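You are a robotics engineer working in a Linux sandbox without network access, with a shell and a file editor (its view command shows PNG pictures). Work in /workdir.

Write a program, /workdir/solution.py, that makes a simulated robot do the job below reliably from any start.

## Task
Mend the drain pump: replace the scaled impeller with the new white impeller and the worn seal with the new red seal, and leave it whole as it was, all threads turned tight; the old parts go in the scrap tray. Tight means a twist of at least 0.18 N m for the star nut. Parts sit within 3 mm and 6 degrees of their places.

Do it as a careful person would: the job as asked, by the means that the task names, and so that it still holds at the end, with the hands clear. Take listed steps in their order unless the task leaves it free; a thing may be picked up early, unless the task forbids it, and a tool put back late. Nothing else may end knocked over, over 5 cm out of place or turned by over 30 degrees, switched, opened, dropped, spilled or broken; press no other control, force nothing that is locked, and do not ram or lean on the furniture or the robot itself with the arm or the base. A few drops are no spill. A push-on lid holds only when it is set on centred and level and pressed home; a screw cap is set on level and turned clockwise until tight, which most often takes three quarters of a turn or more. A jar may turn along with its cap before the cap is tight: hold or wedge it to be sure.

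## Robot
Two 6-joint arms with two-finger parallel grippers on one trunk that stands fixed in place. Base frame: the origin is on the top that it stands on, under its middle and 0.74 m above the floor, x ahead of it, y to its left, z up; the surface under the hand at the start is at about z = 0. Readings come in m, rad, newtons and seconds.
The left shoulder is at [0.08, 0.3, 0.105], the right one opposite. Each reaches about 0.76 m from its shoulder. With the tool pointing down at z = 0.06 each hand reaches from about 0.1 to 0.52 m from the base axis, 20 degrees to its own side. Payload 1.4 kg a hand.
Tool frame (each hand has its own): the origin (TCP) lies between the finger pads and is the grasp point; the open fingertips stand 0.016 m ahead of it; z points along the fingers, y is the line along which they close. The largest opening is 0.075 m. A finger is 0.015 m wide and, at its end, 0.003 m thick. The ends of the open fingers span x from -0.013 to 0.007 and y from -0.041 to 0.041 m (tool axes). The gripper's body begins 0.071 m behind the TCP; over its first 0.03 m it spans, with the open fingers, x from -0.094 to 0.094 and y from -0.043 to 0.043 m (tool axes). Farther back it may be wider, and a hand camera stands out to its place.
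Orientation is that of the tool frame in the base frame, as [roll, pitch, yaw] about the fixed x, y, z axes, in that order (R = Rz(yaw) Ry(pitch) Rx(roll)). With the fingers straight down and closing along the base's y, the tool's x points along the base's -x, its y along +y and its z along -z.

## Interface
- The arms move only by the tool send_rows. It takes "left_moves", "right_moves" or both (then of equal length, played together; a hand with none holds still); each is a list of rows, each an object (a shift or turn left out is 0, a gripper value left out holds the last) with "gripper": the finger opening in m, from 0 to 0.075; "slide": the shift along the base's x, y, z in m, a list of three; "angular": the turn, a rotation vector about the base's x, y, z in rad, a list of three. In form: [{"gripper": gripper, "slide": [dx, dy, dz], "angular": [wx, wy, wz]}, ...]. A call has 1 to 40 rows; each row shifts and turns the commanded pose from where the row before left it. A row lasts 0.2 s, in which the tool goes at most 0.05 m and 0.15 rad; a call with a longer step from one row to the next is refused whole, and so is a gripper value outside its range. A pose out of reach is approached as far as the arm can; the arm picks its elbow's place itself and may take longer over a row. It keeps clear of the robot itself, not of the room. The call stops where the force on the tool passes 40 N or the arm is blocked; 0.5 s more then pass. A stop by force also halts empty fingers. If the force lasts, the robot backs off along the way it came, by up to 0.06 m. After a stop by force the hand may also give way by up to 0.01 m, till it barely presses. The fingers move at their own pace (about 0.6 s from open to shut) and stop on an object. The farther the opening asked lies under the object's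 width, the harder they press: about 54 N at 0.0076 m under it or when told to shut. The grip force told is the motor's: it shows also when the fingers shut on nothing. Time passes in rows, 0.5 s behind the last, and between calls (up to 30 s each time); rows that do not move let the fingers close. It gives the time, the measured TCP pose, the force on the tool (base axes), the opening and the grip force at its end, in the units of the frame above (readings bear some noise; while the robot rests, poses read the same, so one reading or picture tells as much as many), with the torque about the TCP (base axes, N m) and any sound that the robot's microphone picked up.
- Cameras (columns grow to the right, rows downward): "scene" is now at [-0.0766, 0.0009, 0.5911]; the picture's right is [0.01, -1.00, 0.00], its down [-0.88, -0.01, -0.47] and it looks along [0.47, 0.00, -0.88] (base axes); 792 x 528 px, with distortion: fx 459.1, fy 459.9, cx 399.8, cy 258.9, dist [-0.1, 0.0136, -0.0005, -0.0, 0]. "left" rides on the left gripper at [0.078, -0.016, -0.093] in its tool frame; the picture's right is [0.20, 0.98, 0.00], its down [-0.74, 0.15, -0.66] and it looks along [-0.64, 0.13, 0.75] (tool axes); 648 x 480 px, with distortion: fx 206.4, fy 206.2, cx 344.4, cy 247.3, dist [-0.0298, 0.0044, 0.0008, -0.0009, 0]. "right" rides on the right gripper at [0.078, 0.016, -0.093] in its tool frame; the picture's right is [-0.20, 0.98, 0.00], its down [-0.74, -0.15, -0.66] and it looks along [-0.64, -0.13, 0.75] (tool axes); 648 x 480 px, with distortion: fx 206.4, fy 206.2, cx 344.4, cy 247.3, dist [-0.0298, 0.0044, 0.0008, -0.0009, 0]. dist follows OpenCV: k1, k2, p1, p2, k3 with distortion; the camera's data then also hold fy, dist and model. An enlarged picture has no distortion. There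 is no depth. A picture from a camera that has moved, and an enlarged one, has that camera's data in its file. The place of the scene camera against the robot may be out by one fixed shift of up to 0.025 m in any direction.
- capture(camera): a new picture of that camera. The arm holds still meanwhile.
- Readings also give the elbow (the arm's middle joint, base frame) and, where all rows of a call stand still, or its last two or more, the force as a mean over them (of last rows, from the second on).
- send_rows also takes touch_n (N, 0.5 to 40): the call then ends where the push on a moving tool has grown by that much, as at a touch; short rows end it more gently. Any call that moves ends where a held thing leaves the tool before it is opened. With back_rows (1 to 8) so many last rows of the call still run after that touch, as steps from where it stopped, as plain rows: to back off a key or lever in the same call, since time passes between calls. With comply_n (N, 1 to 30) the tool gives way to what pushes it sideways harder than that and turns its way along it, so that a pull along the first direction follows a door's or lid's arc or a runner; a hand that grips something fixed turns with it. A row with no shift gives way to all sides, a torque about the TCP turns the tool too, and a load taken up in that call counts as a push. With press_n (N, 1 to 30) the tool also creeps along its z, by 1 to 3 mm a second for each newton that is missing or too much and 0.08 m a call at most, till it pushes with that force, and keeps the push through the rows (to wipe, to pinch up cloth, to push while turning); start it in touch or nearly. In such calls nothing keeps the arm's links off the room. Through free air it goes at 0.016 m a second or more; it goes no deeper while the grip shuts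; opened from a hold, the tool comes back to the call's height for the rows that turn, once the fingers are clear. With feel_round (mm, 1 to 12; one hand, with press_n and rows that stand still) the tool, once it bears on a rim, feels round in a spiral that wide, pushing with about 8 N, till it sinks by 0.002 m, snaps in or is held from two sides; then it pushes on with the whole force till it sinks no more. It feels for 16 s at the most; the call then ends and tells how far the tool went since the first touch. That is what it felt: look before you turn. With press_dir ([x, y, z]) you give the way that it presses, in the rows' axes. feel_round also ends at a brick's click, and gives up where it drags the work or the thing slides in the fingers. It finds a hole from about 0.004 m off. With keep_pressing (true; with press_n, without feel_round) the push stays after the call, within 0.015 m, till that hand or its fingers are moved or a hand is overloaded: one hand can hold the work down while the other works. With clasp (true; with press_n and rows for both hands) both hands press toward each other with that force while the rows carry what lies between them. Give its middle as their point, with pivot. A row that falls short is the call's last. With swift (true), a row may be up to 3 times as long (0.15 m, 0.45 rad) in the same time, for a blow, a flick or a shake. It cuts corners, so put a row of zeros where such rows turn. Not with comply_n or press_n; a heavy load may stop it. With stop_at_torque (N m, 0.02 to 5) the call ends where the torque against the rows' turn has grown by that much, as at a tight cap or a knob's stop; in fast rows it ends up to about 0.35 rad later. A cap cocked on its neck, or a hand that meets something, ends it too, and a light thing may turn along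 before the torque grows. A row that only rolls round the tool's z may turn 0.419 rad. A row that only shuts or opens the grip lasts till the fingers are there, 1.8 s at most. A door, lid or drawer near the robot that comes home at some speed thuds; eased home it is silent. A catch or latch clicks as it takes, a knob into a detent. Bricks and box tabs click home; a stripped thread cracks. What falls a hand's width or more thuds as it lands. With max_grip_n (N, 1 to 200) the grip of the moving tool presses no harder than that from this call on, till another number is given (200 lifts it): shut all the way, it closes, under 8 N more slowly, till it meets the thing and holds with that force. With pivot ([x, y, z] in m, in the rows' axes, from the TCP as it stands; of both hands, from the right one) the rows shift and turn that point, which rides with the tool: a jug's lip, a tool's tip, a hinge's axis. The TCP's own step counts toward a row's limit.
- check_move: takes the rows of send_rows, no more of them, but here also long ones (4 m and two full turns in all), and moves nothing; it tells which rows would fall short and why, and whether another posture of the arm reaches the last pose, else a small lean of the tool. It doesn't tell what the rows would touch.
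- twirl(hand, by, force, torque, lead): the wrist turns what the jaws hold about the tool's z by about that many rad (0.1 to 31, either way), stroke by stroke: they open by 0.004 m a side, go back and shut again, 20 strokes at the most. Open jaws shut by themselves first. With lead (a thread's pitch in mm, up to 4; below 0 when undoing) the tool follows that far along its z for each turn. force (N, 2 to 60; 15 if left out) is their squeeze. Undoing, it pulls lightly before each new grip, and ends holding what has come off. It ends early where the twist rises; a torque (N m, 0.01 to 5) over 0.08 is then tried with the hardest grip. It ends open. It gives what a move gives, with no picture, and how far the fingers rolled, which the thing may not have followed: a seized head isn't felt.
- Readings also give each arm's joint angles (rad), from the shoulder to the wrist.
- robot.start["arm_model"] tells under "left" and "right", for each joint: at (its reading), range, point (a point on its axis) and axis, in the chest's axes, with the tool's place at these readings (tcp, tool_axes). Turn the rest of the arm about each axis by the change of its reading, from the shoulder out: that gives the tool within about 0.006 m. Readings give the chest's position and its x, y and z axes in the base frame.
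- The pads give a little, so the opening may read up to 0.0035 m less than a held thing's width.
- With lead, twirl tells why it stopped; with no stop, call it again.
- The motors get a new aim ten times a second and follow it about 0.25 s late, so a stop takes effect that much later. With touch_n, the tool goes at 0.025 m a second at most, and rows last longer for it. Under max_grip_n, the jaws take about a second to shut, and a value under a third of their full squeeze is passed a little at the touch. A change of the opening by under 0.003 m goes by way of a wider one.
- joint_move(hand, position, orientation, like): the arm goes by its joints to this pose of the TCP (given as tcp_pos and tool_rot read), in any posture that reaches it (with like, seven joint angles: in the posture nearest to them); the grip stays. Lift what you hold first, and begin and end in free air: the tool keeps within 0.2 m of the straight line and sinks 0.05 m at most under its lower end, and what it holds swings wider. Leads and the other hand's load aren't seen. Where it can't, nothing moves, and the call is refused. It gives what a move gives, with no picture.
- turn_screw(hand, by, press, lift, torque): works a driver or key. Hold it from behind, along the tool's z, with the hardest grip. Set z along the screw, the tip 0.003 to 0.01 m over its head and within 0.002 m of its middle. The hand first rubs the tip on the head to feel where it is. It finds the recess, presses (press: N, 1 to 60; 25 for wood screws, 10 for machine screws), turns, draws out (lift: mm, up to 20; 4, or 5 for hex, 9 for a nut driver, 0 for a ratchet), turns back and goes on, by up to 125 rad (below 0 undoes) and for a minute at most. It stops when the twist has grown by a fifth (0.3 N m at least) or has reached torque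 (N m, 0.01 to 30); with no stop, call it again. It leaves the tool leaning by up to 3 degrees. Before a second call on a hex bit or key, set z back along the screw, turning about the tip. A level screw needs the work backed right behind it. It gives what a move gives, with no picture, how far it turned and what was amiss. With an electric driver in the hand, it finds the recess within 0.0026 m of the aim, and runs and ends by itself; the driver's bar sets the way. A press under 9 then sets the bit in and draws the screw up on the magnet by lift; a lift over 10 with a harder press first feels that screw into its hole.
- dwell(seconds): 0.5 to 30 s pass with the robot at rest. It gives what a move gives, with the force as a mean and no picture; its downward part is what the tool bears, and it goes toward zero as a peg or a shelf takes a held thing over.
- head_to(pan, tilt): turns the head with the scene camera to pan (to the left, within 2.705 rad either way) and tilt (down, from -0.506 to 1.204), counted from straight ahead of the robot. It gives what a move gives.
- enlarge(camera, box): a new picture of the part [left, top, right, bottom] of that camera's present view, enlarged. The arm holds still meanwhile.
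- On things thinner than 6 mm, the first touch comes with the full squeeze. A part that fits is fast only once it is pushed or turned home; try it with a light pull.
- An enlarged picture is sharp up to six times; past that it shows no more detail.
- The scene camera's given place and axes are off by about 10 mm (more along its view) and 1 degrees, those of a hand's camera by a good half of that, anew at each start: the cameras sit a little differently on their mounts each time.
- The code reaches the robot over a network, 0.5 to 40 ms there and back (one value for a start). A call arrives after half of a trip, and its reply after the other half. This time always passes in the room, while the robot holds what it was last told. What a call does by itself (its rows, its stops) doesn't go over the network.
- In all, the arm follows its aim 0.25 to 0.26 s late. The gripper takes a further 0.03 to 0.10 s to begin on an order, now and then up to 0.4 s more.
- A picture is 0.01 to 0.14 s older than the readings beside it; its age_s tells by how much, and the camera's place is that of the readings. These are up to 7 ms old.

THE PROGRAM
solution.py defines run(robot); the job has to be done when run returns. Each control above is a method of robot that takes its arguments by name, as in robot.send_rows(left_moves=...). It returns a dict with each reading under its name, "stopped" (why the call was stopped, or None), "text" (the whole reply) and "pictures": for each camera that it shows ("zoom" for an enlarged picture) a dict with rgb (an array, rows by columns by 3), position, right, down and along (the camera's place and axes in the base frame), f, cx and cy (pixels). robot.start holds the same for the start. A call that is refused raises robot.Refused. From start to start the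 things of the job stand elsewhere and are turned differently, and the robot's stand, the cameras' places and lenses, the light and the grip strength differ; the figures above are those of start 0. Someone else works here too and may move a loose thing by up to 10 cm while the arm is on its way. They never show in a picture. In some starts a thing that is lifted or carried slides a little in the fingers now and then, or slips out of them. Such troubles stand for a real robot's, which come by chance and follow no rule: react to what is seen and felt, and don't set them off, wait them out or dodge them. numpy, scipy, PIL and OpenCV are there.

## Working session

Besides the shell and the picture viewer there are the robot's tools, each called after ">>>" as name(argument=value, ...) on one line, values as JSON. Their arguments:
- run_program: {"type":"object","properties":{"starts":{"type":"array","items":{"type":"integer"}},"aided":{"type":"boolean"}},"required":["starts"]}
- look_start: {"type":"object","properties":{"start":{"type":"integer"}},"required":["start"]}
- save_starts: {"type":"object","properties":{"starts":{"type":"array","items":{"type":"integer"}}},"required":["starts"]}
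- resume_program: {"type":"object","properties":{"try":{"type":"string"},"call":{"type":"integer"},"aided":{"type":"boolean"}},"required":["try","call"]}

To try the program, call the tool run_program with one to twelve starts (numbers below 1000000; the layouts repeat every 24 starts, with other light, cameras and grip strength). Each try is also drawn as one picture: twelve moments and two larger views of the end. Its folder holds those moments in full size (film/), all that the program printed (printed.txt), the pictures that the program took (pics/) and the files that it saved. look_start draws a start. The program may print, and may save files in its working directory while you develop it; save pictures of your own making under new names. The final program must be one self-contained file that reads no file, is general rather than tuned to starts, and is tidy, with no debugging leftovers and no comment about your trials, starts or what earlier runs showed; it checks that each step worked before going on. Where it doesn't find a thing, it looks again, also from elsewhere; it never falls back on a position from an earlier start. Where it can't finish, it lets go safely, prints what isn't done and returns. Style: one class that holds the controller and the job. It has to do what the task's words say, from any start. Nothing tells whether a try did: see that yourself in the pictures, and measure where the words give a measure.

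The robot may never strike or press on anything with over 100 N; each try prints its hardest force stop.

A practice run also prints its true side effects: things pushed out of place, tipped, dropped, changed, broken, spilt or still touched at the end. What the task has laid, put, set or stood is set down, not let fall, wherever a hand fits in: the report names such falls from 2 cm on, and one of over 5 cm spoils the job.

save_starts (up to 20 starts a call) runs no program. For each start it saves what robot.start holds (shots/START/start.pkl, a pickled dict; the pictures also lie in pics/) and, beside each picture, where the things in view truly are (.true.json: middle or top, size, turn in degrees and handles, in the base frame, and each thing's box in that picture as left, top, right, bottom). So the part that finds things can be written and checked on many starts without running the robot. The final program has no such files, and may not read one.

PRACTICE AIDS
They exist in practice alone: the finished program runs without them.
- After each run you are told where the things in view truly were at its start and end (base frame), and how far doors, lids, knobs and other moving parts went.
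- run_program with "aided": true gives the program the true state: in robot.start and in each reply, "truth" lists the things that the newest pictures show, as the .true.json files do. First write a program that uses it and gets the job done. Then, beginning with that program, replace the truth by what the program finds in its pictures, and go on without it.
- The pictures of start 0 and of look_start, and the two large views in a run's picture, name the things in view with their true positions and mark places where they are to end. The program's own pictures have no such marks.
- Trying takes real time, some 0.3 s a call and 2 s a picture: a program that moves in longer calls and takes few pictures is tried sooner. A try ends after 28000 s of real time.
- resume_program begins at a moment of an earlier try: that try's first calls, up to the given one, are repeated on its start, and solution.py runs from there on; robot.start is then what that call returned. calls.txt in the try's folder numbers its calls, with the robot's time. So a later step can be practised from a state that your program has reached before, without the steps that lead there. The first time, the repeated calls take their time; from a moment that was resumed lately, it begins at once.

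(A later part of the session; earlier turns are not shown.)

```bash
cd /workdir; ls; wc -l src/*; cat src/e_job.py | sed -n 1,420p
```

```text
build.py
cps
dev
pics
runs
shots
solution.py
src
src_v1
src_v2
src_v3
src_v4
start0
v
  196 src/a_geom.py
  127 src/b_parts.py
  172 src/c_vision.py
   76 src/d_arm.py
  974 src/e_job.py
 1545 total
# ---------------------------------------------------------------- the job

HANDS = ("left", "right")
TRAVEL_HEIGHT = 185.0
GRIP_FORCE, FIRM_GRIP_FORCE = 25, 50
SNUG, TIGHT = 0.15, 0.35  # N m; a nut counts as tight from 0.18
STROKE = 2.0  # the wrist rolls this far to either side
EASY_ROLL = 0.4  # near the middle of its roll the wrist reaches highest
PITCH = 1.0
CELL = 4.0
MAP_X, MAP_Y = np.arange(-100, 620, CELL), np.arange(-820, 820, CELL)


class PumpRepair:
    """Both arms' controller and the job. LookupError asks for another try at a step, RuntimeError ends the job."""

    def __init__(self, robot):
        self.robot = robot
        self.reading = dict(robot.start)
        self.lenses = {name: {k: v for k, v in picture.items() if k != "rgb"} | {"size": picture["rgb"].shape[1::-1]}
                       for name, picture in robot.start["pictures"].items()}
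        self.arms = {hand: arm_from(robot.start, hand) for hand in HANDS}
        self.command = {hand: self.reckoned(hand) for hand in HANDS}
        # What each arm's own reckoning is off by: six joint angles, then a shift.
        self.error = {hand: np.zeros(9) for hand in HANDS}
        self.doubt = {hand: np.diag([0.03] * 6 + [3.0] * 3) ** 2 for hand in HANDS}
        self.eye = {}
        self.table = {}
        self.scene_fix = np.eye(4)
        self.pump = None
        self.where = {}
        self.fitted = NUTS + ["clamp ring", "housing", "worn seal", "scaled impeller"]
        self.free = np.zeros((len(MAP_X), len(MAP_Y)), bool)
        self.tall = None
        self.hand = self.main = None
        self.held = self.grasp = self.dropped = None

    # ------------------------------------------------------------ moving

    def reckoned(self, hand):
        rotation = Rotation.from_euler("xyz", self.reading[hand + "_tool_rot"]).as_matrix()
        return pose(np.array(self.reading[hand + "_tcp_pos"]) * 1e3, rotation)

    def to_true(self, hand, reckoned):
        arm, error = self.arms[hand], self.error[hand]
        return pose(error[6:]) @ forward(arm, joints_for(arm, reckoned)[0] + error[:6])[0]

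    def motor_angles(self, hand, tool):
        """What the joints read when the tool truly is at a pose, and whether there is such a posture."""
        error = self.error[hand]
        joints, found = joints_for(self.arms[hand], pose(-error[6:]) @ tool)
        return joints - error[:6], found

    def to_reckoned(self, hand, tool):
        return forward(self.arms[hand], self.motor_angles(hand, tool)[0])[0]

    def tool(self):
        return self.to_true(self.hand, self.reckoned(self.hand))

    def aim(self):
        return self.to_true(self.hand, self.command[self.hand])

    def width(self):
        return self.reading[self.hand + "_gripper_width"] * 1e3

    def room(self, hand, tool):
        """The least angle left to any joint's limit; negative for a pose out of reach."""
        (joints, found), (low, high) = self.motor_angles(hand, tool), self.arms[hand]["range"].T
        return np.minimum(joints - low, high - joints).min() if found else -1.0

    def rows(self, steps):
        """Rows for steps that are poses, or finger openings."""
        rows, last = [], self.command[self.hand]
        for step in steps:
            if np.isscalar(step):
                rows.append({"gripper": step / 1e3})
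            else:
                step = self.to_reckoned(self.hand, step)
                rows.append({"slide": ((step[:3, 3] - last[:3, 3]) / 1e3).tolist(),
                             "angular": turn_of(step[:3, :3] @ last[:3, :3].T).tolist()})
                last = step
        return rows, last

    def play(self, steps, **options):
        """Run the steps; gives the reason if the robot stopped short."""
        hand = self.hand
        for first in range(0, len(steps), 40):
            rows, last = self.rows(steps[first:first + 40])
            reply = self.robot.send_rows(**{hand + "_moves": rows}, **options)
            self.reading.update(reply)
            short = reply["stopped"] or ("out of reach" in reply["text"] or "would meet" in reply["text"]) and "out of reach"
            self.command[hand] = self.reckoned(hand) if short else last
            if short:
                self.note("short", short, reply["text"].split("\n")[-1])  #D
            if "left the tool" in str(short) or self.held and self.width() < PARTS[self.held][0]["width"] - 7:
                if self.held:
                    self.where[self.held] = self.tool() @ self.grasp
                    self.dropped, self.held = self.held, None
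                raise LookupError("a part slipped out of the fingers")
            if short:
                return short
        return None

    def move(self, goal, length=8.0):
        stopped = self.play(between(self.aim(), goal, length) + [goal])
        if stopped:
            raise LookupError(f"the {self.hand} arm was stopped: {stopped}")

    def lag(self):
        """How far the hand stands above its command, as it does when something bears it."""
        return self.tool()[2, 3] - self.aim()[2, 3]

    def lower(self, depth):
        """Go down in short steps until something bears the hand, and leave a light pressure; tells whether it does."""
        heights = [self.tool()[2, 3]]
        for _ in range(int(depth // 3) + 3):
            self.play([raised(self.aim(), -3)])
            heights.append(self.tool()[2, 3])
            if len(heights) > 2 and heights[-3] - heights[-1] < 2 and self.lag() > 7.5:
                self.play([raised(self.aim(), self.lag() - 5)])
                return True
        return False

    def squeeze(self, name, force=GRIP_FORCE):
        """Close the fingers on a part and make sure that it is between them."""
        self.play([0], max_grip_n=force)
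        if abs(self.width() - PARTS[name][0]["width"]) > 3:
            raise LookupError(f"the fingers missed the {name}")

    def release(self, opening):
        self.held = None
        self.play([opening])

    def eased(self, hand, tool):
        """The pose, leaning and then shifted outward as far as the wrist needs to get there."""
        arm = self.arms[hand]
        for _ in range(12):
            excess = self.motor_angles(hand, tool)[0][3] - arm["range"][3, 1] + 0.04
            if excess < 0.005:
                break
            position, wrist = tool[:3, 3].copy(), wrist_of(arm, tool)
            outward = position[:2] - arm["points"][0, :2]
            if wrist[1] > -0.2 or np.linalg.norm(outward) > 210:
                wrist[1] -= min(0.8 * excess, 0.08)
            else:
                position[:2] += unit(outward) * 300 * excess
            tool = tool_at(arm, position, wrist)
        return tool

    def rise(self, height, length=8.0):
        self.move(self.eased(self.hand, raised(self.aim(), height)), length)

    def route(self, hand, start, goal):
        """Straight up, across above everything and round the mast and the arm's foot, then straight down."""
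        arm = self.arms[hand]
        tops = [raised(end, max(0, TRAVEL_HEIGHT - end[2, 3])) for end in (start, goal)]
        first, last = (np.r_[top[:3, 3], wrist_of(arm, top)] for top in tops)
        across = []
        for t in np.linspace(0, 1, int(max(np.abs(last - first) / (25, 25, 25, 0.2, 0.2, 0.2))) + 2):
            point = first + t * (last - first)
            for centre, keep in ((np.zeros(2), 150), (arm["points"][0, :2], 210)):
                keep = min(keep, *(np.linalg.norm(end[:2] - centre) + 300 * u for end, u in ((first, t), (last, 1 - t))))
                point[:2] = centre + unit(point[:2] - centre) * max(keep, np.linalg.norm(point[:2] - centre))
            across.append(tool_at(arm, point[:3], point[3:]))
        corners = between(start, tops[0], 22)[:-1] + across + across[-1:] + between(tops[1], goal, 22)
        corners = [start] + [self.eased(hand, corner) for corner in corners]
        return [step for pair in zip(corners, corners[1:]) for step in between(*pair, 38)]

    def travel(self, goal, opening=None):
        for _ in range(3):
            steps = self.route(self.hand, self.aim(), goal)
            if opening is not None:
                steps.insert(int(np.argmax([step[2, 3] > TRAVEL_HEIGHT - 1 for step in steps])) + 1, opening)
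            stopped = self.play(steps + steps[-1:] * 2)
            if stopped != "out of reach":
                break
        if stopped:
            raise LookupError(f"the {self.hand} arm was stopped: {stopped}")
        self.take_up_slack(0.7)

    def take_up_slack(self, share):
        """Follow the robot's own command, which shows in where the hand comes to rest in free air."""
        gap = twist_of(inverse(self.command[self.hand]) @ self.reckoned(self.hand))
        if np.linalg.norm(gap[:3]) > 8 or np.linalg.norm(gap[3:]) > 0.06:
            self.note("slack", gap)  #D
            share = 1.0
        self.command[self.hand] = self.command[self.hand] @ twist(share * gap)

    def allowed(self, goal):
        """Whether the arm can go to a pose without meeting the robot itself."""
        steps = self.route(self.hand, self.aim(), goal)[::-3][::-1]
        reply = self.robot.check_move(**{self.hand + "_moves": self.rows(steps[-40:])[0]})
        self.note("allowed", reply["text"][:150]) if "short" in reply["text"] else None  #D
        return "fall short" not in reply["text"]

    def perch(self, hand, outward, radius=250.0, lean=0.25):
        """A pose above the table, at a bearing that is counted away from the other arm."""
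        arm = self.arms[hand]
        angle = outward if hand == "left" else -outward
        position = arm["points"][0, :2] + radius * np.array([np.cos(angle), np.sin(angle)])
        return tool_at(arm, np.r_[position, TRAVEL_HEIGHT], (0, -lean, 0))

    def rest(self):
        self.travel(self.perch(self.hand, 1.0), 75)

    def use(self, hand):
        """Put the arm that worked last aside and get this one ready."""
        if self.hand not in (None, hand):
            self.rest()
        self.hand = hand
        if hand not in self.eye:
            self.calibrate()

    # ------------------------------------------------------------ seeing

    def picture(self, camera, window=None, tag=""):
        window = [0, 0, *self.lenses[camera]["size"]] if window is None else window
        self.robot.tag = tag  #D
        view = view_of(self.robot.enlarge(camera=camera, box=[int(edge) for edge in window])["pictures"]["zoom"])
        if camera not in self.table:
            self.table[camera] = table_tint(view["rgb"])
        view["table"], view["fingers"] = self.table[camera], []
        if camera == "scene":
            view["camera"] = view["camera"] @ self.scene_fix
        elif camera in self.eye:
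            view["camera"] = self.tool() @ inverse(self.eye[camera])
            view["fingers"] = [(finger_solids(self.width()), self.eye[camera])]
        return view

    def close_up(self, camera, points, tag=""):
        """An enlarged picture of the part of a camera's view that holds these points, given in its own frame."""
        lens = self.lenses[camera]
        size, points = np.array(lens["size"]), points[points[:, 2] > 20]
        if len(points) == 0:
            return self.picture(camera, None, tag)
        pixels = (points[:, :2] / points[:, 2:] * lens["f"] + (lens["cx"], lens["cy"])).clip(0, size)
        half = size * np.clip(((np.ptp(pixels, axis=0) + 24) / size).max(), 0.22, 1) / 2
        middle = ((pixels.min(0) + pixels.max(0)) / 2).clip(half, size - half)
        return self.picture(camera, np.r_[middle - half, middle + half], tag)

    def look_at(self, points, tag=""):
        return self.close_up(self.hand, apply(self.eye[self.hand] @ inverse(self.tool()), points), tag)

    def hiders(self, view, but, camera=None):
        """All that may hide a thing in a picture, as solids with their poses in the camera's frame."""
        into = inverse(view["camera"] if camera is None else camera)
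        others = [(PARTS[name][0]["solids"], into @ self.where[name]) for name in self.fitted if name != but]
        if but != "pump":
            others.append((PUMP["solids"], into @ self.pump))
        if self.held not in (None, but) and view["fingers"]:
            others.append((PARTS[self.held][0]["solids"], self.eye[self.hand] @ self.grasp))
        return others + view["fingers"]

    def calibrate(self):
        """Find where the hand's camera truly sits, by the fingers, and how far the arm is off, by the pump."""
        hand, arm = self.hand, self.arms[self.hand]
        toward = bearing(arm, self.pump[:3, 3]) * (1 if hand == "left" else -1)
        for outward in (toward + 0.7, toward + 1.2, 1.0, 0.0):
            self.travel(self.perch(hand, outward, 220, 0.2), 75)
            view = self.picture(hand, [170, 170, 540, 444], "finger")
            fingers, given = finger_shape(hand, self.width()), inverse(view["camera"]) @ self.reckoned(hand)
            edges = visible_edges(view, fingers, given, ())
            steps = np.arange(-15, 15.1, 1.5)
            shifts = np.stack(np.meshgrid(steps, steps, steps), -1).reshape(-1, 3)
            support = edge_support(view, project(view, apply(given, edges[:, None, :3] + shifts)),
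                                   drawn(view, edges, given)[1], 3.0)
            guesses = [given @ pose(shifts[k]) for k in np.argsort(-support)[:5]]
            eye, share, _ = best_fit(view, fingers, guesses, (), [10] * 3 + [0.005] * 3)
            self.note("eye", share, twist_of(inverse(given) @ eye))  #D
            if share > 0.75:
                break
        else:
            raise RuntimeError(f"the {hand} camera does not show its fingers")
        self.eye[hand] = eye
        reach, sightings = np.linalg.norm(self.pump[:2, 3] - arm["points"][0, :2]), 0
        for short, roll in ((30, 0.0), (-20, 0.9), (-20, -0.9), (60, 0.0), (0, 0.0)):
            self.travel(self.perch(hand, toward, max(reach - short, 170), 0.15) @ upright((0, 0, 0), roll))
            view = self.picture(hand, tag="calib")
            if self.sight_pump(view, lost=sightings == 0):
                self.map_table(view)
                sightings += 1
            if sightings == 3:
                return
        raise RuntimeError(f"the {hand} camera does not find the pump")

    def sight_pump(self, view, lost=False):
        """Place the camera by the pump in its picture, and learn from that how far the arm is off."""
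        hand, arm, error = self.hand, self.arms[self.hand], self.error[self.hand]
        placed = inverse(view["camera"]) @ self.pump
        spread, share = [20] * 3 + [0.06] * 3, 0
        for span in (70,) if lost else (0, 30):
            others = self.hiders(view, "pump")
            tries = [(z, a) for z in (-10, 0, 10) for a in np.arange(-3, 4) * 0.04] if lost else [(0, 0)]
            guesses = [placed @ upright((0, 0, z), a) for z, a in tries]
            fit = best_fit(view, PUMP, slide(view, PUMP, guesses, others, span, 6) if span else guesses, others, spread)
            if fit[1] > 0:
                others = self.hiders(view, "pump", self.pump @ inverse(fit[0]))
                seen, share, covariance = refine(view, PUMP, fit[0], others, spread, reaches=(4, 3, 2, 2))
            if share > 0.7:
                break
        if share < 0.6:
            self.note("pump not seen", share)  #D
            return False
        view["camera"] = self.pump @ inverse(seen)
        self.doubt[hand] += np.diag([0.0015] * 6 + [0.5] * 3) ** 2
        joints, before = joints_for(arm, self.reckoned(hand))[0], error.copy()
        for _ in range(2):
            tool, points, axes = forward(arm, joints + error[:6])
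            miss = twist_of(inverse(self.pump) @ view["camera"] @ self.eye[hand] @ inverse(pose(error[6:]) @ tool) @ self.pump)
            self.note("pump q%.2f" % share, "miss", miss * [1, 1, 1, 57, 57, 57]) if _ == 0 else None  #D
            jacobian = np.c_[np.r_[np.cross(axes, self.pump[:3, 3] - points), np.eye(3)] @ self.pump[:3, :3],
                             np.r_[axes, np.zeros((3, 3))] @ self.pump[:3, :3]].T
            noise = covariance + np.diag([0.4] * 3 + [0.002] * 3) ** 2
            gain = self.doubt[hand] @ jacobian.T @ np.linalg.inv(jacobian @ self.doubt[hand] @ jacobian.T + noise)
            error[:] = before + gain @ (miss + jacobian @ (error - before))
        self.doubt[hand] -= gain @ jacobian @ self.doubt[hand]
        return True

    def look_at_pump(self, tag="pump"):
        """A picture of the pump and the fingers, with the camera placed by the pump."""
        points = np.vstack([apply(self.pump, PUMP["curves"][:, :3]), apply(self.tool(), around(32, 0, 8))])
        for view in (lambda: self.look_at(points, tag), lambda: self.picture(self.hand, tag=tag)):
            view = view()
            if self.sight_pump(view):
                return view
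        raise LookupError("the pump is not in sight")

    def sight_part(self, view, name, expected, spread, span=0):
        """Fit a part near its expected pose; gives its pose and the share of its edges that were met."""
        part, others = PARTS[name][0], self.hiders(view, name)
        placed, period = inverse(view["camera"]) @ expected, part["period"]
        spread = [spread[0]] * 2 + [spread[1]] + [spread[2]] * 2 + [1.0]
        guesses = [placed @ upright((0, 0, 0), a) for a in (np.arange(4) * period / 4 if 0 < period < 2 else [0])]
        if span:
            guesses += slide(view, part, [guess @ pose((0, 0, z)) for guess in guesses for z in (-5, 0, 5)], others, span, 4)
        fits = [best_fit(view, part, guesses, others, spread, placed)]
        if period and part is not TRAY and fits[0][1] > 0.2:
            turned = best_turn(view, part, fits[0][0], others, period / 2 if span or period < 2 else 0.3)
            placed = placed @ upright((0, 0, 0), yaw_of(inverse(placed) @ turned))
            fits.append(refine(view, part, turned, others, spread, placed))
        fit = max(fits, key=lambda fit: fit[1])
        if 0.2 < fit[1] < 0.75:
            guesses = slide(view, part, [fit[0] @ pose((0, 0, z)) for z in (-3, 0, 3)], others, 12, 3)
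            fit = max(fit, best_fit(view, part, guesses, others, spread, placed), key=lambda fit: fit[1])
        return view["camera"] @ fit[0], fit[1]

    def sight_held(self):
        """Measure how the part sits in the fingers."""
        view = self.close_up(self.hand, apply(self.eye[self.hand] @ self.grasp, self.extent(self.held)), "held")
        tool = self.tool()
        seen, share = self.sight_part(view, self.held, tool @ self.grasp, (1.5, 1.5, 0.015))
        for tilt in (0.0, 0.25, -0.25, 0.5, -0.5):
            if share < 0.7:
                swung = pose((0, 0, PINCH), turn([0, tilt, 0])) @ pose((0, 0, -PINCH))
                fit = self.sight_part(view, self.held, tool @ swung @ self.grasp, (6, 6, 0.15), 40)
                seen, share = fit if fit[1] > share + 0.1 else (seen, share)
        self.note("held q%.2f" % share, "moved", twist_of(inverse(self.grasp) @ inverse(tool) @ seen) * [1, 1, 1, 57, 57, 57])  #D
        if share > 0.5:
            self.grasp = inverse(tool) @ seen

    def held_over_pump(self):
        """Where the held part is, measured against the pump."""
        camera = self.look_at_pump("align")["camera"]
        self.sight_held()
        return camera @ self.eye[self.hand] @ self.grasp

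    def sight_standing(self, name):
        """Measure closely a loose part that stands about where it is thought to; tells whether it does."""
        view = self.look_at(apply(self.where[name], self.extent(name)), "pick")
        seen, share = self.sight_part(view, name, self.where[name], (5, 4, 0.015), 24)
        self.note("standing q%.2f" % share, twist_of(inverse(self.where[name]) @ seen) * [1, 1, 1, 57, 57, 57])  #D
        if share > 0.45:
            self.where[name] = upright(seen[:3, 3], yaw_of(seen))
        return share > 0.45

    def extent(self, name):
        """Points that span a part, with a margin."""
        points = np.vstack([PARTS[name][0]["curves"][:, :3], PARTS[name][0]["rims"][:, :3]])
        return np.vstack([points + shift for shift in around(4, 0, 4)])

    def spot(self, view, name, middle, half):
        """Look for a loose thing by its colours and edges; gives how sure that is, and its pose."""
        part, found = PARTS[name][0], [(0.0, None)]
        levels = (SPARE_BLOCK_HEIGHT, 0.0) if name == "red seal" else (0.0,)
        for colours, where in (item for level in levels for item in colour_spots(view, part, level, middle, half, 4)):
            if colours > 0.35:
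                seen, share = self.sight_part(view, name, where, (15, 5, 0.02), 12)
                taken = any(PARTS[other][0] is part and np.linalg.norm(place[:2, 3] - seen[:2, 3]) < 24
                            for other, place in self.where.items() if other != name)
                if not taken:
                    found.append((colours * share, upright(seen[:3, 3], yaw_of(seen))))
        return max(found, key=lambda item: item[0])

    def map_table(self, view):
        """Mark where a picture shows the bare table."""
        self.free |= colour_at(view, colour_map(view, "table"), patch(MAP_X, MAP_Y, 0).reshape(*self.free.shape, 3)) > 0.5

    def find_pump(self):
        """Place the scene camera by the arms' base plates, then find the pump in its picture."""
        view = self.picture("scene", tag="scene")
        given = inverse(view["camera"])
        guesses = slide(view, STAND, [given @ pose((0, 0, z)) for z in (-25, -12, 0, 12, 25)], (), 40, 3)
        placed, share, _ = best_fit(view, STAND, guesses, (), [20] * 3 + [0.02] * 3)
        self.note("stand", share, twist_of(view["camera"] @ placed))  #D
        view["camera"] = inverse(placed) if share > 0.5 else view["camera"]
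        best, dark = (0.0, None), colour_map(view, "dark")
        for _, where in colour_spots(view, PUMP, 0, (200, 0), (250, 600), 8):
            placed = inverse(view["camera"]) @ where
            others = [(PARTS[name][0]["solids"], placed @ PARTS[name][1]) for name in self.fitted]
            guesses = slide(view, PUMP, [placed @ pose((0, 0, z)) for z in (-20, 0, 20)], others, 8, 1)
            placed, share, _ = best_fit(view, PUMP, guesses, others, (30, 30, 10, 0.015, 0.015, 0.2), placed)
            heads = np.array([apply(view["camera"] @ placed @ PARTS[name][1], NUT["marks"]) for name in NUTS])
            best = max(best, (share * colour_at(view, dark, heads).mean(), placed), key=lambda item: item[0])
        if best[0] < 0.35:
            return None
        seen = view["camera"] @ best[1]
        self.pump = upright((*seen[:2, 3], 0), yaw_of(seen))
        self.note("pump", best[0], twist_of(seen) * [1, 1, 1, 57, 57, 57])  #D
        self.where = {name: self.pump @ PARTS[name][1] for name in self.fitted}
        view["camera"] = self.pump @ inverse(best[1])
```

```bash
cd /workdir; cat src/e_job.py | sed -n 420,700p
```

```text
        view["camera"] = self.pump @ inverse(best[1])
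        self.scene_fix = self.scene_fix @ given @ view["camera"]
        return view

    def views(self):
        """Pictures of the whole table from one place after another."""
        yield self.picture("scene", tag="scene")
        for hand in (self.hand, *(other for other in HANDS if other != self.hand)):
            self.use(hand)
            for outward, radius in ((-1.0, 220), (-0.1, 200), (0.9, 200), (-0.6, 330), (-1.7, 200), (1.7, 200)):
                self.travel(self.perch(hand, outward, radius), 75)
                yield self.picture(hand, tag="sweep")

    def search(self, names, views):
        """Find loose things anywhere on the table, taking no more pictures than needed."""
        sure = dict.fromkeys(names, 0.0)
        for view in views:
            self.map_table(view)
            for name in names:
                if sure[name] < 0.55:
                    merit, where = self.spot(view, name, (200, 0), (280, 720))
                    self.note("search", name, merit, None if where is None else where[:3, 3])  #D
                    if merit > max(sure[name], 0.3):
                        sure[name], self.where[name] = merit, where
            if min(sure.values()) >= 0.55:
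                return
        for name in names:
            if not sure[name]:
                raise RuntimeError(f"the {name} is nowhere to be seen")

    def survey(self):
        """Find the pump, the spares and the tray, and map the table round them."""
        for attempt, pan in enumerate((None, None, 0.5, -0.5)):
            if pan is not None:
                self.reading.update(self.robot.head_to(pan=pan, tilt=1.05))
            first = self.find_pump()
            for self.hand in HANDS if attempt == 0 else ():
                self.rest()
            if first is not None:
                break
        else:
            raise RuntimeError("the pump is nowhere to be seen")
        self.hand = None
        views = [first, self.picture("scene", tag="scene")]
        self.main = min(HANDS, key=lambda hand: np.linalg.norm(self.arms[hand]["points"][0] - self.pump[:3, 3]))
        self.use(self.main)
        for outward in (0.0, 0.9):
            self.travel(self.perch(self.main, outward, 200))
            views.append(self.picture(self.main, tag="sweep"))
        for view in views:
            self.map_table(view)
        self.search(["white impeller", "red seal", "scrap tray"], (view for some in (views, self.views()) for view in some))
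        self.map_tall_things()

    def map_tall_things(self):
        """Whatever is neither table nor a known low thing counts as tall; keeps signed distances from its border."""
        def disc(size):
            return cv2.getStructuringElement(cv2.MORPH_ELLIPSE, (size, size))

        cells = patch(MAP_X, MAP_Y, 0)
        low = (cells[:, 0] < -20) | (np.abs(cells[:, 0] - 50) < 70) & (np.abs(np.abs(cells[:, 1]) - 300) < 115)
        for where, half in [(pose(), 75), (self.pump, 105), (self.where["scrap tray"], (100, 75)),
                            (self.where["red seal"], 40), (self.where["white impeller"], 30)]:
            low |= (np.abs(apply(inverse(where), cells)[:, :2]) < half).all(1)
        table = cv2.morphologyEx(self.free.astype(np.uint8), cv2.MORPH_OPEN, disc(11))
        rest = ((table == 0) & ~low.reshape(table.shape)).astype(np.uint8)
        tall = rest & cv2.dilate(cv2.morphologyEx(rest, cv2.MORPH_OPEN, disc(23)), disc(13))
        self.tall = CELL * (cv2.distanceTransform(1 - tall, cv2.DIST_L2, 5) - cv2.distanceTransform(tall, cv2.DIST_L2, 5))

    # ------------------------------------------------------------ planning

    def on_map(self, grid, points):
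        return sample(grid, ((points[..., 1::-1] - (MAP_Y[0], MAP_X[0])) / CELL))[..., 0]

    def merit(self, hand, tool, name, rise):
        """How good a tool pose is for handling a part: in reach up to rise above it, and clear of all else."""
        room = self.room(hand, tool)
        room = min(room, self.room(hand, raised(tool, rise))) if room > 0.05 else room
        if room < 0.05:
            return -np.inf
        points = apply(tool, gripper_points(PARTS[name][0]["opening"]))
        things = [(PARTS[other][0]["solids"], where) for other, where in self.where.items() if other != name]
        gaps = [distance_to(apply(inverse(where), points), solids) for solids, where in things + [(PUMP["solids"], self.pump)]
                if np.linalg.norm(where[:2, 3] - tool[:2, 3]) < 230]
        outside = self.on_map(self.tall, points) - 8
        gaps += [distance_to(points, STAND_SOLIDS) - 10, np.maximum(outside, (points[:, 2] - 95 + 1.5 * outside) / 1.8)]
        gap = np.min(gaps, axis=0)
        crowding = np.log1p(np.exp((8 - gap.clip(-20)) / 4).sum())
        return -4 * crowding + 3 * min(gap.min(), 0) - 1.5 * abs(wrist_of(self.arms[hand], tool)[2]) - 20 * max(0, 0.15 - room)

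    def placings(self, hand, name, grasp, goal, rise, any_yaw=False):
        """The ways to bring a part, held thus, to a goal: (merit, tool pose), best first."""
        period = PARTS[name][0]["period"]
        yaws = np.arange(0, 6.2, period if period > 2 and not any_yaw else 0.17)
        tools = [goal @ upright((0, 0, 0), yaw) @ inverse(grasp) for yaw in yaws]
        ways = [(self.merit(hand, tool, name, rise), tool) for tool in tools if abs(wrist_of(self.arms[hand], tool)[2]) < 2.1]
        return sorted((way for way in ways if np.isfinite(way[0])), key=lambda way: -way[0])

    def rise_for(self, name, at_pump):
        return PARTS[name][0]["entry"] + 8 if at_pump else 30

    def plan_grip(self, name, goal):
        """Choose the hand and the tool pose to take a part with; if it can be done, such that it then reaches goal."""
        part, where, options = PARTS[name][0], self.where[name], []
        rise, flat = self.rise_for(name, name in self.fitted), part is SEAL and where[2, 3] < 14
        for hand in HANDS:
            for tilt in (0.0, 0.1, 0.2, 0.3, 0.4):
                ways = None
                for roll in np.linspace(-2, 2, 25):
                    tool = grip_pose(part, where, bearing(self.arms[hand], where[:3, 3]) + roll, tilt)
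                    tool = raised(tool, 4.5 if flat else 7 * tilt if part is IMPELLER else 0)
                    merit = self.merit(hand, tool, name, rise) - 25 * tilt - 2 * (hand != self.hand)
                    if not np.isfinite(merit):
                        continue
                    if goal is None or part is NUT:
                        merit -= 100 * (hand != self.main or part is NUT and tilt > 0)
                    else:
                        if ways is None or part["period"] > 2:
                            ways = self.placings(hand, name, inverse(tool) @ where, goal, self.rise_for(name, name not in self.fitted))
                        merit += ways[0][0] if ways else -200
                    options.append((merit, hand, tool))
        for merit, hand, tool in sorted(options, key=lambda option: -option[0])[:60]:
            self.use(hand)
            if self.allowed(tool):
                self.note("plan", name, hand, "%.1f" % merit, wrist_of(self.arms[hand], tool))  #D
                return tool
        raise RuntimeError(f"the {name} is out of reach")

    def parking_places(self, name):
        """Free places on the table for the held part: (its pose there, tool pose), best first."""
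        part, free = PARTS[name][0], self.free & (self.tall > 25)
        for other, where in self.where.items():
            if other != name and other not in self.fitted and "body" in PARTS[other][0]:
                body = apply(where, PARTS[other][0]["body"])[:, 1::-1]
                corners = cv2.convexHull(np.rint((body - (MAP_Y[0], MAP_X[0])) / CELL).astype(np.int32))
                free &= cv2.fillConvexPoly(np.zeros(free.shape, np.uint8), corners, 1) == 0
        space = CELL * cv2.distanceTransform(free.astype(np.uint8), cv2.DIST_L2, 5)
        spots = patch(MAP_X[::3], MAP_Y[::3], 0)
        reach = np.array([np.linalg.norm(spots[:, :2] - self.arms[hand]["points"][0, :2], axis=1) for hand in (self.hand, self.main)])
        usable = (reach.min(0) > 170) & (reach.max(0) < 410) & (spots[:, 0] > 60)
        spots, reach = spots[usable], reach.max(0)[usable]
        options = []
        for yaw in np.arange(0, 6.2, 0.5) if part["period"] > 2 else [0.0]:
            gap = self.on_map(space, spots[:, None] + spun(part["body"], [yaw])).min(1)
            away = np.linalg.norm(spots - self.pump[:3, 3], axis=1)
            score = np.minimum(gap, 30) + 0.2 * np.minimum(gap, 45) - 0.03 * away - 0.04 * np.abs(reach - 280)
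            options += [(score[k], spots[k], yaw) for k in np.argsort(-score)[:200] if gap[k] > 10]
        places, tried = [], []
        for score, spot, yaw in sorted(options, key=lambda option: -option[0]):
            if len(places) < 12 and all(np.linalg.norm(spot - s) > 25 or abs(yaw - y) > 0.6 for s, y in tried):
                tried.append((spot, yaw))
                where = upright(spot, yaw)
                ways = self.placings(self.hand, name, self.grasp, where, 30)
                places += [(score + merit, tool @ self.grasp, tool) for merit, tool in ways[:1]]
        return [place[1:] for place in sorted(places, key=lambda place: -place[0])]

    # ------------------------------------------------------------ taking and putting

    def correct(self, have, want):
        """Move the hand by what lies between a measured pose and the wanted one."""
        goal = want @ inverse(have) @ self.aim()
        if lean_of(goal @ pose(rotation=DOWN)) > 0.55 or self.room(self.hand, goal) < -0.01:
            raise LookupError("the hand cannot get into place")
        self.move(goal)

    def take(self, name, goal=None):
        """Get a part into the fingers, wherever it is."""
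        if self.dropped == name:
            self.find_dropped(name)
        if name not in self.fitted:
            self.take_from_table(name, goal)
        elif name in NUTS:
            self.unscrew(name)
        else:
            self.take_from_pump(name, goal)

    def take_from_pump(self, name, goal):
        tool = self.plan_grip(name, goal)
        self.travel(raised(tool, 30), PARTS[name][0]["opening"])
        self.look_at_pump()
        self.move(tool)
        have = self.look_at_pump()["camera"] @ self.eye[self.hand]
        if np.linalg.norm(have[:3, 3] - tool[:3, 3]) > 2:
            self.correct(have, tool)
        self.squeeze(name)
        self.lift_off(name, self.rise_for(name, True))

    def lift_off(self, name, rise):
        """Raise the gripped part clear of where it sat and see that it has come along."""
        self.held, self.grasp = name, inverse(self.tool()) @ self.where[name]
        if name in self.fitted:
            self.fitted.remove(name)
        self.rise(rise, 4)
        self.sight_held()

    def relocate(self, name):
        """Find a loose thing again from above; tells whether it is still about where it was."""
        part, old = PARTS[name][0], self.where[name]
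        merit, where = self.spot(self.picture(self.hand, tag="spot"), name, old[:2, 3], (140, 140))
        self.note("relocate", name, merit, None if where is None else where[:3, 3] - old[:3, 3])  #D
        if merit < 0.35:
            self.search([name], self.views())
            return False
        self.where[name] = where
        turned = yaw_of(nearest_turn(part, old, where) @ inverse(where))
        return np.linalg.norm(where[:2, 3] - old[:2, 3]) < 20 and abs(turned) < 0.3

    def find_dropped(self, name):
        """Find a part that has slipped from the fingers: it may have fallen into its seat, or onto the table."""
        seat = self.pump @ PARTS[name][1]
        if np.linalg.norm(self.where[name][:2, 3] - seat[:2, 3]) < 25:
            seen, share = self.sight_part(self.look_at_pump("fallen"), name, nearest_turn(PARTS[name][0], seat, self.where[name]), (5, 8, 0.15), 24)
            self.note("fallen on seat", share, self.off_seat(name, seen))  #D
            if share > 0.6:
                self.where[name], self.dropped = seen, None
                self.fitted.append(name)
                return
        self.relocate(name)
        self.dropped = None

    def take_from_table(self, name, goal):
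        part = PARTS[name][0]
        for _ in range(5):
            tool, planned = self.plan_grip(name, goal), self.where[name]
            self.travel(raised(tool, 70), part["opening"])
            if self.relocate(name):
                break
        else:
            raise LookupError(f"the {name} does not stay in one place")

        def on_part():
            return nearest_turn(part, self.where[name], planned) @ inverse(planned) @ tool

        for height in (30, 0):
            self.move(self.eased(self.hand, raised(on_part(), height)))
            if not self.sight_standing(name):
                raise LookupError(f"the {name} is not where it was")
        if np.linalg.norm(on_part()[:3, 3] - self.tool()[:3, 3]) > 1.5:
            self.correct(self.tool(), on_part())
        if part is SEAL and planned[2, 3] < 14:
            self.lower(9)
        self.squeeze(name)
        self.lift_off(name, 30)

    def set_down(self, where):
        """Lower the held part until it stands, let go and draw back."""
        name = self.held
        self.move(raised(nearest_turn(PARTS[name][0], where, self.tool() @ self.grasp) @ inverse(self.grasp), 9))
        if not self.lower(30):
            raise LookupError(f"nothing bears the {name}")
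        self.where[name] = self.tool() @ self.grasp
        if min(self.where[name][2, 3], self.tool()[2, 3] - FINGERTIP) > where[2, 3] + 8:
            self.free[np.hypot(*np.ix_(MAP_X - where[0, 3], MAP_Y - where[1, 3])) < 30] = False
            raise LookupError(f"something is in the way of the {name}")
        self.note("set down", name, self.where[name][:3, 3], "lag %.1f" % self.lag(), self.reading[self.hand + "_ft_force"])  #D
        self.where[name] = upright((*self.where[name][:2, 3], where[2, 3]), yaw_of(self.where[name]))
        self.move(raised(self.aim(), self.lag() - 1))
        self.release(PARTS[name][0]["opening"])
        self.rise(30)

    def place_is_free(self, where):
        """Look at the table under the held part, and put on the map whatever stands there."""
        cells = patch(MAP_X, MAP_Y, 0)
        body = apply(where, np.vstack([PARTS[self.held][0]["body"] * (scale, scale, 0) for scale in (0.3, 0.7, 1)]))
        near = np.flatnonzero(np.linalg.norm(cells - where[:3, 3], axis=1) < 90)
        near = near[np.linalg.norm(cells[near, None] - body, axis=2).min(1) < 10]
        view = self.look_at(cells[near], "park")
        points = apply(inverse(view["camera"]), cells[near])
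        taken = colour_at(view, colour_map(view, "table"), cells[near]) < 0.2
        for solids, placed in self.hiders(view, None) + [(PARTS[self.held][0]["solids"], self.eye[self.hand] @ self.grasp)]:
            taken &= ~hidden(apply(inverse(placed), points), inverse(placed)[:3, 3], solids, -4)
        self.note("place taken", taken.sum(), len(taken))  #D
        if taken.sum() > 5:
            self.free.flat[near[taken]] = False
        return taken.sum() <= 5

    def park(self):
        name = self.held
        for _ in range(5):
            where, tool = next((place for place in self.parking_places(name) if self.allowed(place[1])), (None, None))
            if where is None:
```

```bash
cd /workdir; cat src/e_job.py | sed -n 700,980p
```

```text
            if where is None:
                break
            self.note("park", name, where[:3, 3], wrist_of(self.arms[self.hand], tool))  #D
            self.travel(raised(tool, 70))
            self.sight_held()
            if self.place_is_free(where):
                self.set_down(where)
                self.sight_standing(name)
                return
        raise RuntimeError(f"there is no free place for the {name}")

    def tray_place(self, name):
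        tray = self.where["scrap tray"]
        return upright((*tray[:2, 3], 4), wrapped(yaw_of(tray), np.pi)) @ pose((30 if name == "worn seal" else -35, 0, 0))

    def put_in_tray(self):
        name = self.held
        for _ in range(4):
            ways = self.placings(self.hand, name, self.grasp, self.tray_place(name), 30)
            tool = next((tool for _, tool in ways[:12] if self.allowed(tool)), None)
            if tool is None:
                break
            place = self.tray_place(name)
            self.travel(raised(tool, 110))
            if self.relocate("scrap tray"):
                self.sight_held()
                self.move(raised(tool, 45), 15)
                if self.sight_standing("scrap tray"):
                    return self.set_down(min((self.tray_place(other) for other in ("worn seal", None)),
                                             key=lambda where: np.linalg.norm(where[:3, 3] - place[:3, 3])))
        raise LookupError(f"the {name} cannot be brought to the tray")

    # ------------------------------------------------------------ fitting

    def off_seat(self, name, seen):
        """How far a part is from its seat: sideways, upward, and the larger of its lean and its wrong turn."""
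        gap = twist_of(inverse(self.seat_for(name, seen)) @ seen)
        return np.linalg.norm(gap[:2]), gap[2], max(np.linalg.norm(gap[3:5]), abs(gap[5]))

    def seat_for(self, name, seen):
        return nearest_turn(PARTS[name][0], self.pump @ PARTS[name][1], seen)

    def line_up(self, height):
        """Bring the held part over its seat, by what the pictures show."""
        name = self.held
        for attempt in range(8):
            seen = self.held_over_pump()
            aside, above, askew = self.off_seat(name, seen)
            self.note("line up %.1f" % height, twist_of(inverse(self.seat_for(name, seen)) @ seen) * [1, 1, 1, 57, 57, 57])  #D
            if aside < 0.8 + 0.15 * attempt and abs(above - height) < 2.5 and askew < 0.015 + 0.003 * attempt:
                return
            self.correct(seen, raised(self.seat_for(name, seen), height))

    def insert(self, depth):
        """Lower the held part onto the pump until it is no more than depth above its seat."""
        name = self.held
        part, seat = PARTS[name]
        if part is NUT:
            straight = self.hand == self.main and lean_of(self.grasp @ pose(rotation=DOWN)) < 0.09
            ways = [(0, self.on_stud(name, 0, EASY_ROLL))] if straight else []
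        else:
            ways = self.placings(self.hand, name, self.grasp, self.pump @ seat, self.rise_for(name, True))
        tool = next((tool for _, tool in ways[:12] if self.allowed(tool)), None)
        if tool is None:
            raise LookupError(f"the {name} cannot be brought to the pump in this grip")
        self.travel(raised(tool, part["entry"] + 12))
        for _ in range(3):
            self.line_up(part["entry"] + 3)
            for attempt in range(3):
                self.lower(part["entry"] + 15)
                seen = self.held_over_pump()
                aside, above, askew = self.off_seat(name, seen)
                self.note("inserted", name, "aside %.1f above %.1f askew %.1f" % (aside, above, askew * 57), self.reading[self.hand + "_ft_force"])  #D
                if above < depth + 1.3 and aside < 2.2 and askew < 0.06:
                    return
                if attempt < 2:
                    self.wiggle(3 + attempt)
            self.rise(self.lag() + part["entry"] + 4 - above, 4)
        raise LookupError(f"the {name} does not go home")

    def wiggle(self, radius):
        """Circle the hand, pressing as it is, so that a part which has caught on an edge slips in."""
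        aim = self.aim()
        angles = np.linspace(0, 4 * np.pi, 25)
        sizes = radius * np.sin(angles / 4)
        self.play([pose((r * np.cos(a), r * np.sin(a), 0)) @ aim @ upright((0, 0, 0), 0.008 * r * np.sin(1.5 * a))
                   for a, r in zip(angles, sizes)] + [raised(aim, 4)])

    def fit(self, name):
        """Put a part into its seat, let go and see that it stays there."""
        part, seat = PARTS[name]
        self.take(name, self.pump @ seat)
        self.insert(0)
        self.move(pose(self.tool()[:3, 3] - (0, 0, 1), self.aim()[:3, :3]))
        self.release(part["opening"])
        self.fitted.append(name)
        self.where[name] = self.pump @ seat
        self.rise(30)
        seen, share = self.sight_fitted(name, 0)
        aside, above, askew = self.off_seat(name, seen)
        self.note("fitted", name, "q%.2f aside %.1f above %.1f askew %.1f" % (share, aside, above, askew * 57), self.true(name))  #D
        if share < 0.5 or aside > 2.4 or above > 2 or askew > 0.085:
            self.where[name] = seen if share > 0.5 else self.where[name]
            raise LookupError(f"the {name} does not sit in its seat")

    def sight_fitted(self, name, height):
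        """Measure closely a part on the pump, against the pump."""
        camera, expected = self.look_at_pump("fitted")["camera"], raised(self.pump @ PARTS[name][1], height)
        view = self.look_at(apply(expected, self.extent(name)), "part")
        view["camera"] = camera
        fit = self.sight_part(view, name, expected, (1.5, 2, 0.03))
        if fit[1] < 0.7:
            fit = max(fit, self.sight_part(view, name, expected, (4, 6, 0.15), 24), key=lambda item: item[1])
        return fit

    # ------------------------------------------------------------ the nuts

    def on_stud(self, name, height, roll):
        """The tool round a nut that is height above its seat."""
        position = (self.pump @ PARTS[name][1])[:3, 3] + (0, 0, NUT["grip"] + height)
        return tool_at(self.arms[self.hand], position, (0, 0, roll)) @ pose((NUT["behind"], 0, 0))

    def swing(self, name, height, last, step, lead=0.0):
        """Poses round a nut from the present roll to the last, rising by lead with each turn."""
        first = wrist_of(self.arms[self.hand], self.aim())[2]
        return [self.on_stud(name, height + lead * (roll - first) / (2 * np.pi), roll)
                for roll in np.linspace(first, last, int(abs(last - first) / step) + 2)[1:]]

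    def nut_height(self, name, expected):
        seen, share = self.sight_fitted(name, expected)
        aside, above, askew = self.off_seat(name, seen)
        self.note("nut q%.2f aside %.1f above %.1f askew %.1f" % (share, aside, above, askew * 57), self.true(name))  #D
        if share < 0.5 or aside > 4:
            raise LookupError(f"the {name} is not on its stud")
        self.where[name] = raised(self.pump @ PARTS[name][1], above)
        return above

    def straddle(self, name):
        """Bring the open fingers round a nut on its stud; gives the nut's height above its seat."""
        self.use(self.main)
        self.travel(self.on_stud(name, 30, EASY_ROLL), NUT["opening"])
        height = self.nut_height(name, self.off_seat(name, self.where[name])[1])
        self.move(self.on_stud(name, height, EASY_ROLL))
        self.look_at_pump()
        self.move(self.on_stud(name, height, EASY_ROLL))
        return height

    def roll_to(self, name, height, roll):
        """Let go of a nut and roll the fingers round it."""
        self.play([36] + self.swing(name, height, roll, 0.36), swift=True)
        self.take_up_slack(0.4)

    def pull_frees(self):
        """Pull lightly at the gripped nut; it stays up if it is off the thread."""
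        aim, before = self.aim(), self.tool()[2, 3]
        self.move(raised(aim, 10), 3)
        self.note("pull %.1f" % (self.tool()[2, 3] - before), self.reading[self.hand + "_ft_force"])  #D
        if self.tool()[2, 3] - before > 3.5:
            return True
        self.move(aim, 3)
        return False

    def unscrew(self, name):
        height = self.straddle(name)
        for stroke in range(30):
            last = STROKE if height < 5.1 else EASY_ROLL
            self.roll_to(name, height, -STROKE)
            self.squeeze(name, GRIP_FORCE if stroke else FIRM_GRIP_FORCE)
            self.play(self.swing(name, height, last, 0.4 if stroke else 0.2, PITCH), swift=True)
            height = min(height + PITCH * (last + STROKE) / (2 * np.pi), 7.0)
            if last == EASY_ROLL and self.pull_frees():
                self.where[name] = self.tool() @ pose((-NUT["behind"], 0, NUT["grip"]), DOWN)
                return self.lift_off(name, 12)
        raise RuntimeError(f"the {name} does not come off")

    def screw_on(self, name):
        """Set a nut on its stud and run it down until it is snug."""
        if name in self.fitted and self.dropped != name:
            height = self.straddle(name)
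        else:
            self.take(name, self.pump @ PARTS[name][1])
            self.insert(6.5)
            height, self.held = 6.5, None
            self.fitted.append(name)
            self.where[name] = raised(self.pump @ PARTS[name][1], height)
        for stroke in range(24):
            self.squeeze(name)
            rows = self.swing(name, height - 3, -STROKE, 0.29 if stroke else 0.14, PITCH)
            stopped = self.play(rows, swift=True, stop_at_torque=SNUG if height < 1.5 else 2 * SNUG)
            self.note("stroke", stroke, bool(stopped), self.reading[self.hand + "_ft_force"], self.reading[self.hand + "_moment"]) if stopped else None  #D
            height = max(height - PITCH * STROKE / np.pi, 0)
            if stopped or stroke % 3 == 2:
                self.roll_to(name, height, EASY_ROLL)
                height = self.nut_height(name, height)
                if stopped and height < 1.2:
                    return self.rise(30)
            self.roll_to(name, height, STROKE)
        self.unscrew(name)
        raise LookupError(f"the {name} does not run down its thread")

    def tighten(self, name):
        """Turn a nut slowly, in a firm grip, until it resists with well over the twist that counts as tight."""
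        height = self.straddle(name)
        self.roll_to(name, height, 1.0)
        self.squeeze(name, FIRM_GRIP_FORCE)
        stopped = self.play(self.swing(name, height, -1.0, 0.052), stop_at_torque=TIGHT)
        self.note("tighten", bool(stopped), "roll %.2f" % wrist_of(self.arms[self.hand], self.aim())[2], self.reading[self.hand + "_moment"])  #D
        self.release(NUT["opening"])
        self.rise(30)
        if "torque" not in str(stopped) or self.nut_height(name, 0) > 1.2:
            raise LookupError(f"the {name} is not tight")

    # ------------------------------------------------------------ the whole job

    def take_off(self, name):
        if name in self.fitted or self.dropped == name:
            self.take(name)
            self.park()

    def scrap(self, name):
        self.take(name, self.tray_place(name))
        self.put_in_tray()

    def get_clear(self):
        """After a mishap, set down what is still held and bring the hand up, empty and open."""
        self.command[self.hand] = self.reckoned(self.hand)
        if self.held:
            self.park()
        else:
            self.play([max(self.width() + 12, 30) if self.width() < 63 else 75])
        self.travel(raised(self.aim(), max(0, TRAVEL_HEIGHT - self.aim()[2, 3])), 75)

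    def steps(self):
        return ([("look the bench over", self.survey)]
                + [(f"take off the {name}", self.take_off, name) for name in NUTS + ["clamp ring", "housing"]]
                + [(f"scrap the {name}", self.scrap, name) for name in ("worn seal", "scaled impeller")]
                + [(f"fit the {name}", self.fit, name) for name in ("white impeller", "red seal", "housing", "clamp ring")]
                + [(f"screw on the {name}", self.screw_on, name) for name in NUTS]
                + [(f"tighten the {name}", self.tighten, name) for name in NUTS]
                + [("clear the hands", self.rest)])

    def persist(self, step, *arguments):
        """Do a step, getting clear and beginning it again after each mishap."""
        for attempt in range(6):
            try:
                if attempt:
                    self.get_clear()
                return step(*arguments)
            except (LookupError, self.robot.Refused) as mishap:
                self.note("MISHAP", repr(mishap), self.true(None))  #D
                self.bug(mishap)  #D
                reason = mishap
        raise RuntimeError(reason)

    def work(self):
        steps = self.steps()
        try:
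            while steps:
                if self.skip(steps[0][0]):  #D
                    steps.pop(0)  #D
                    continue  #D
                self.persist(*steps[0][1:])
                steps.pop(0)
        except RuntimeError as reason:
            self.note("GIVE UP", reason)  #D
            print(f"Stopped because {reason}. Not done: {', '.join(step[0] for step in steps)}.")
            try:
                self.get_clear()
                self.rest()
            except (LookupError, RuntimeError, self.robot.Refused) as reason:
                print(f"The hand could not be cleared: {reason}.")


def run(robot):
    PumpRepair(robot).work()
```

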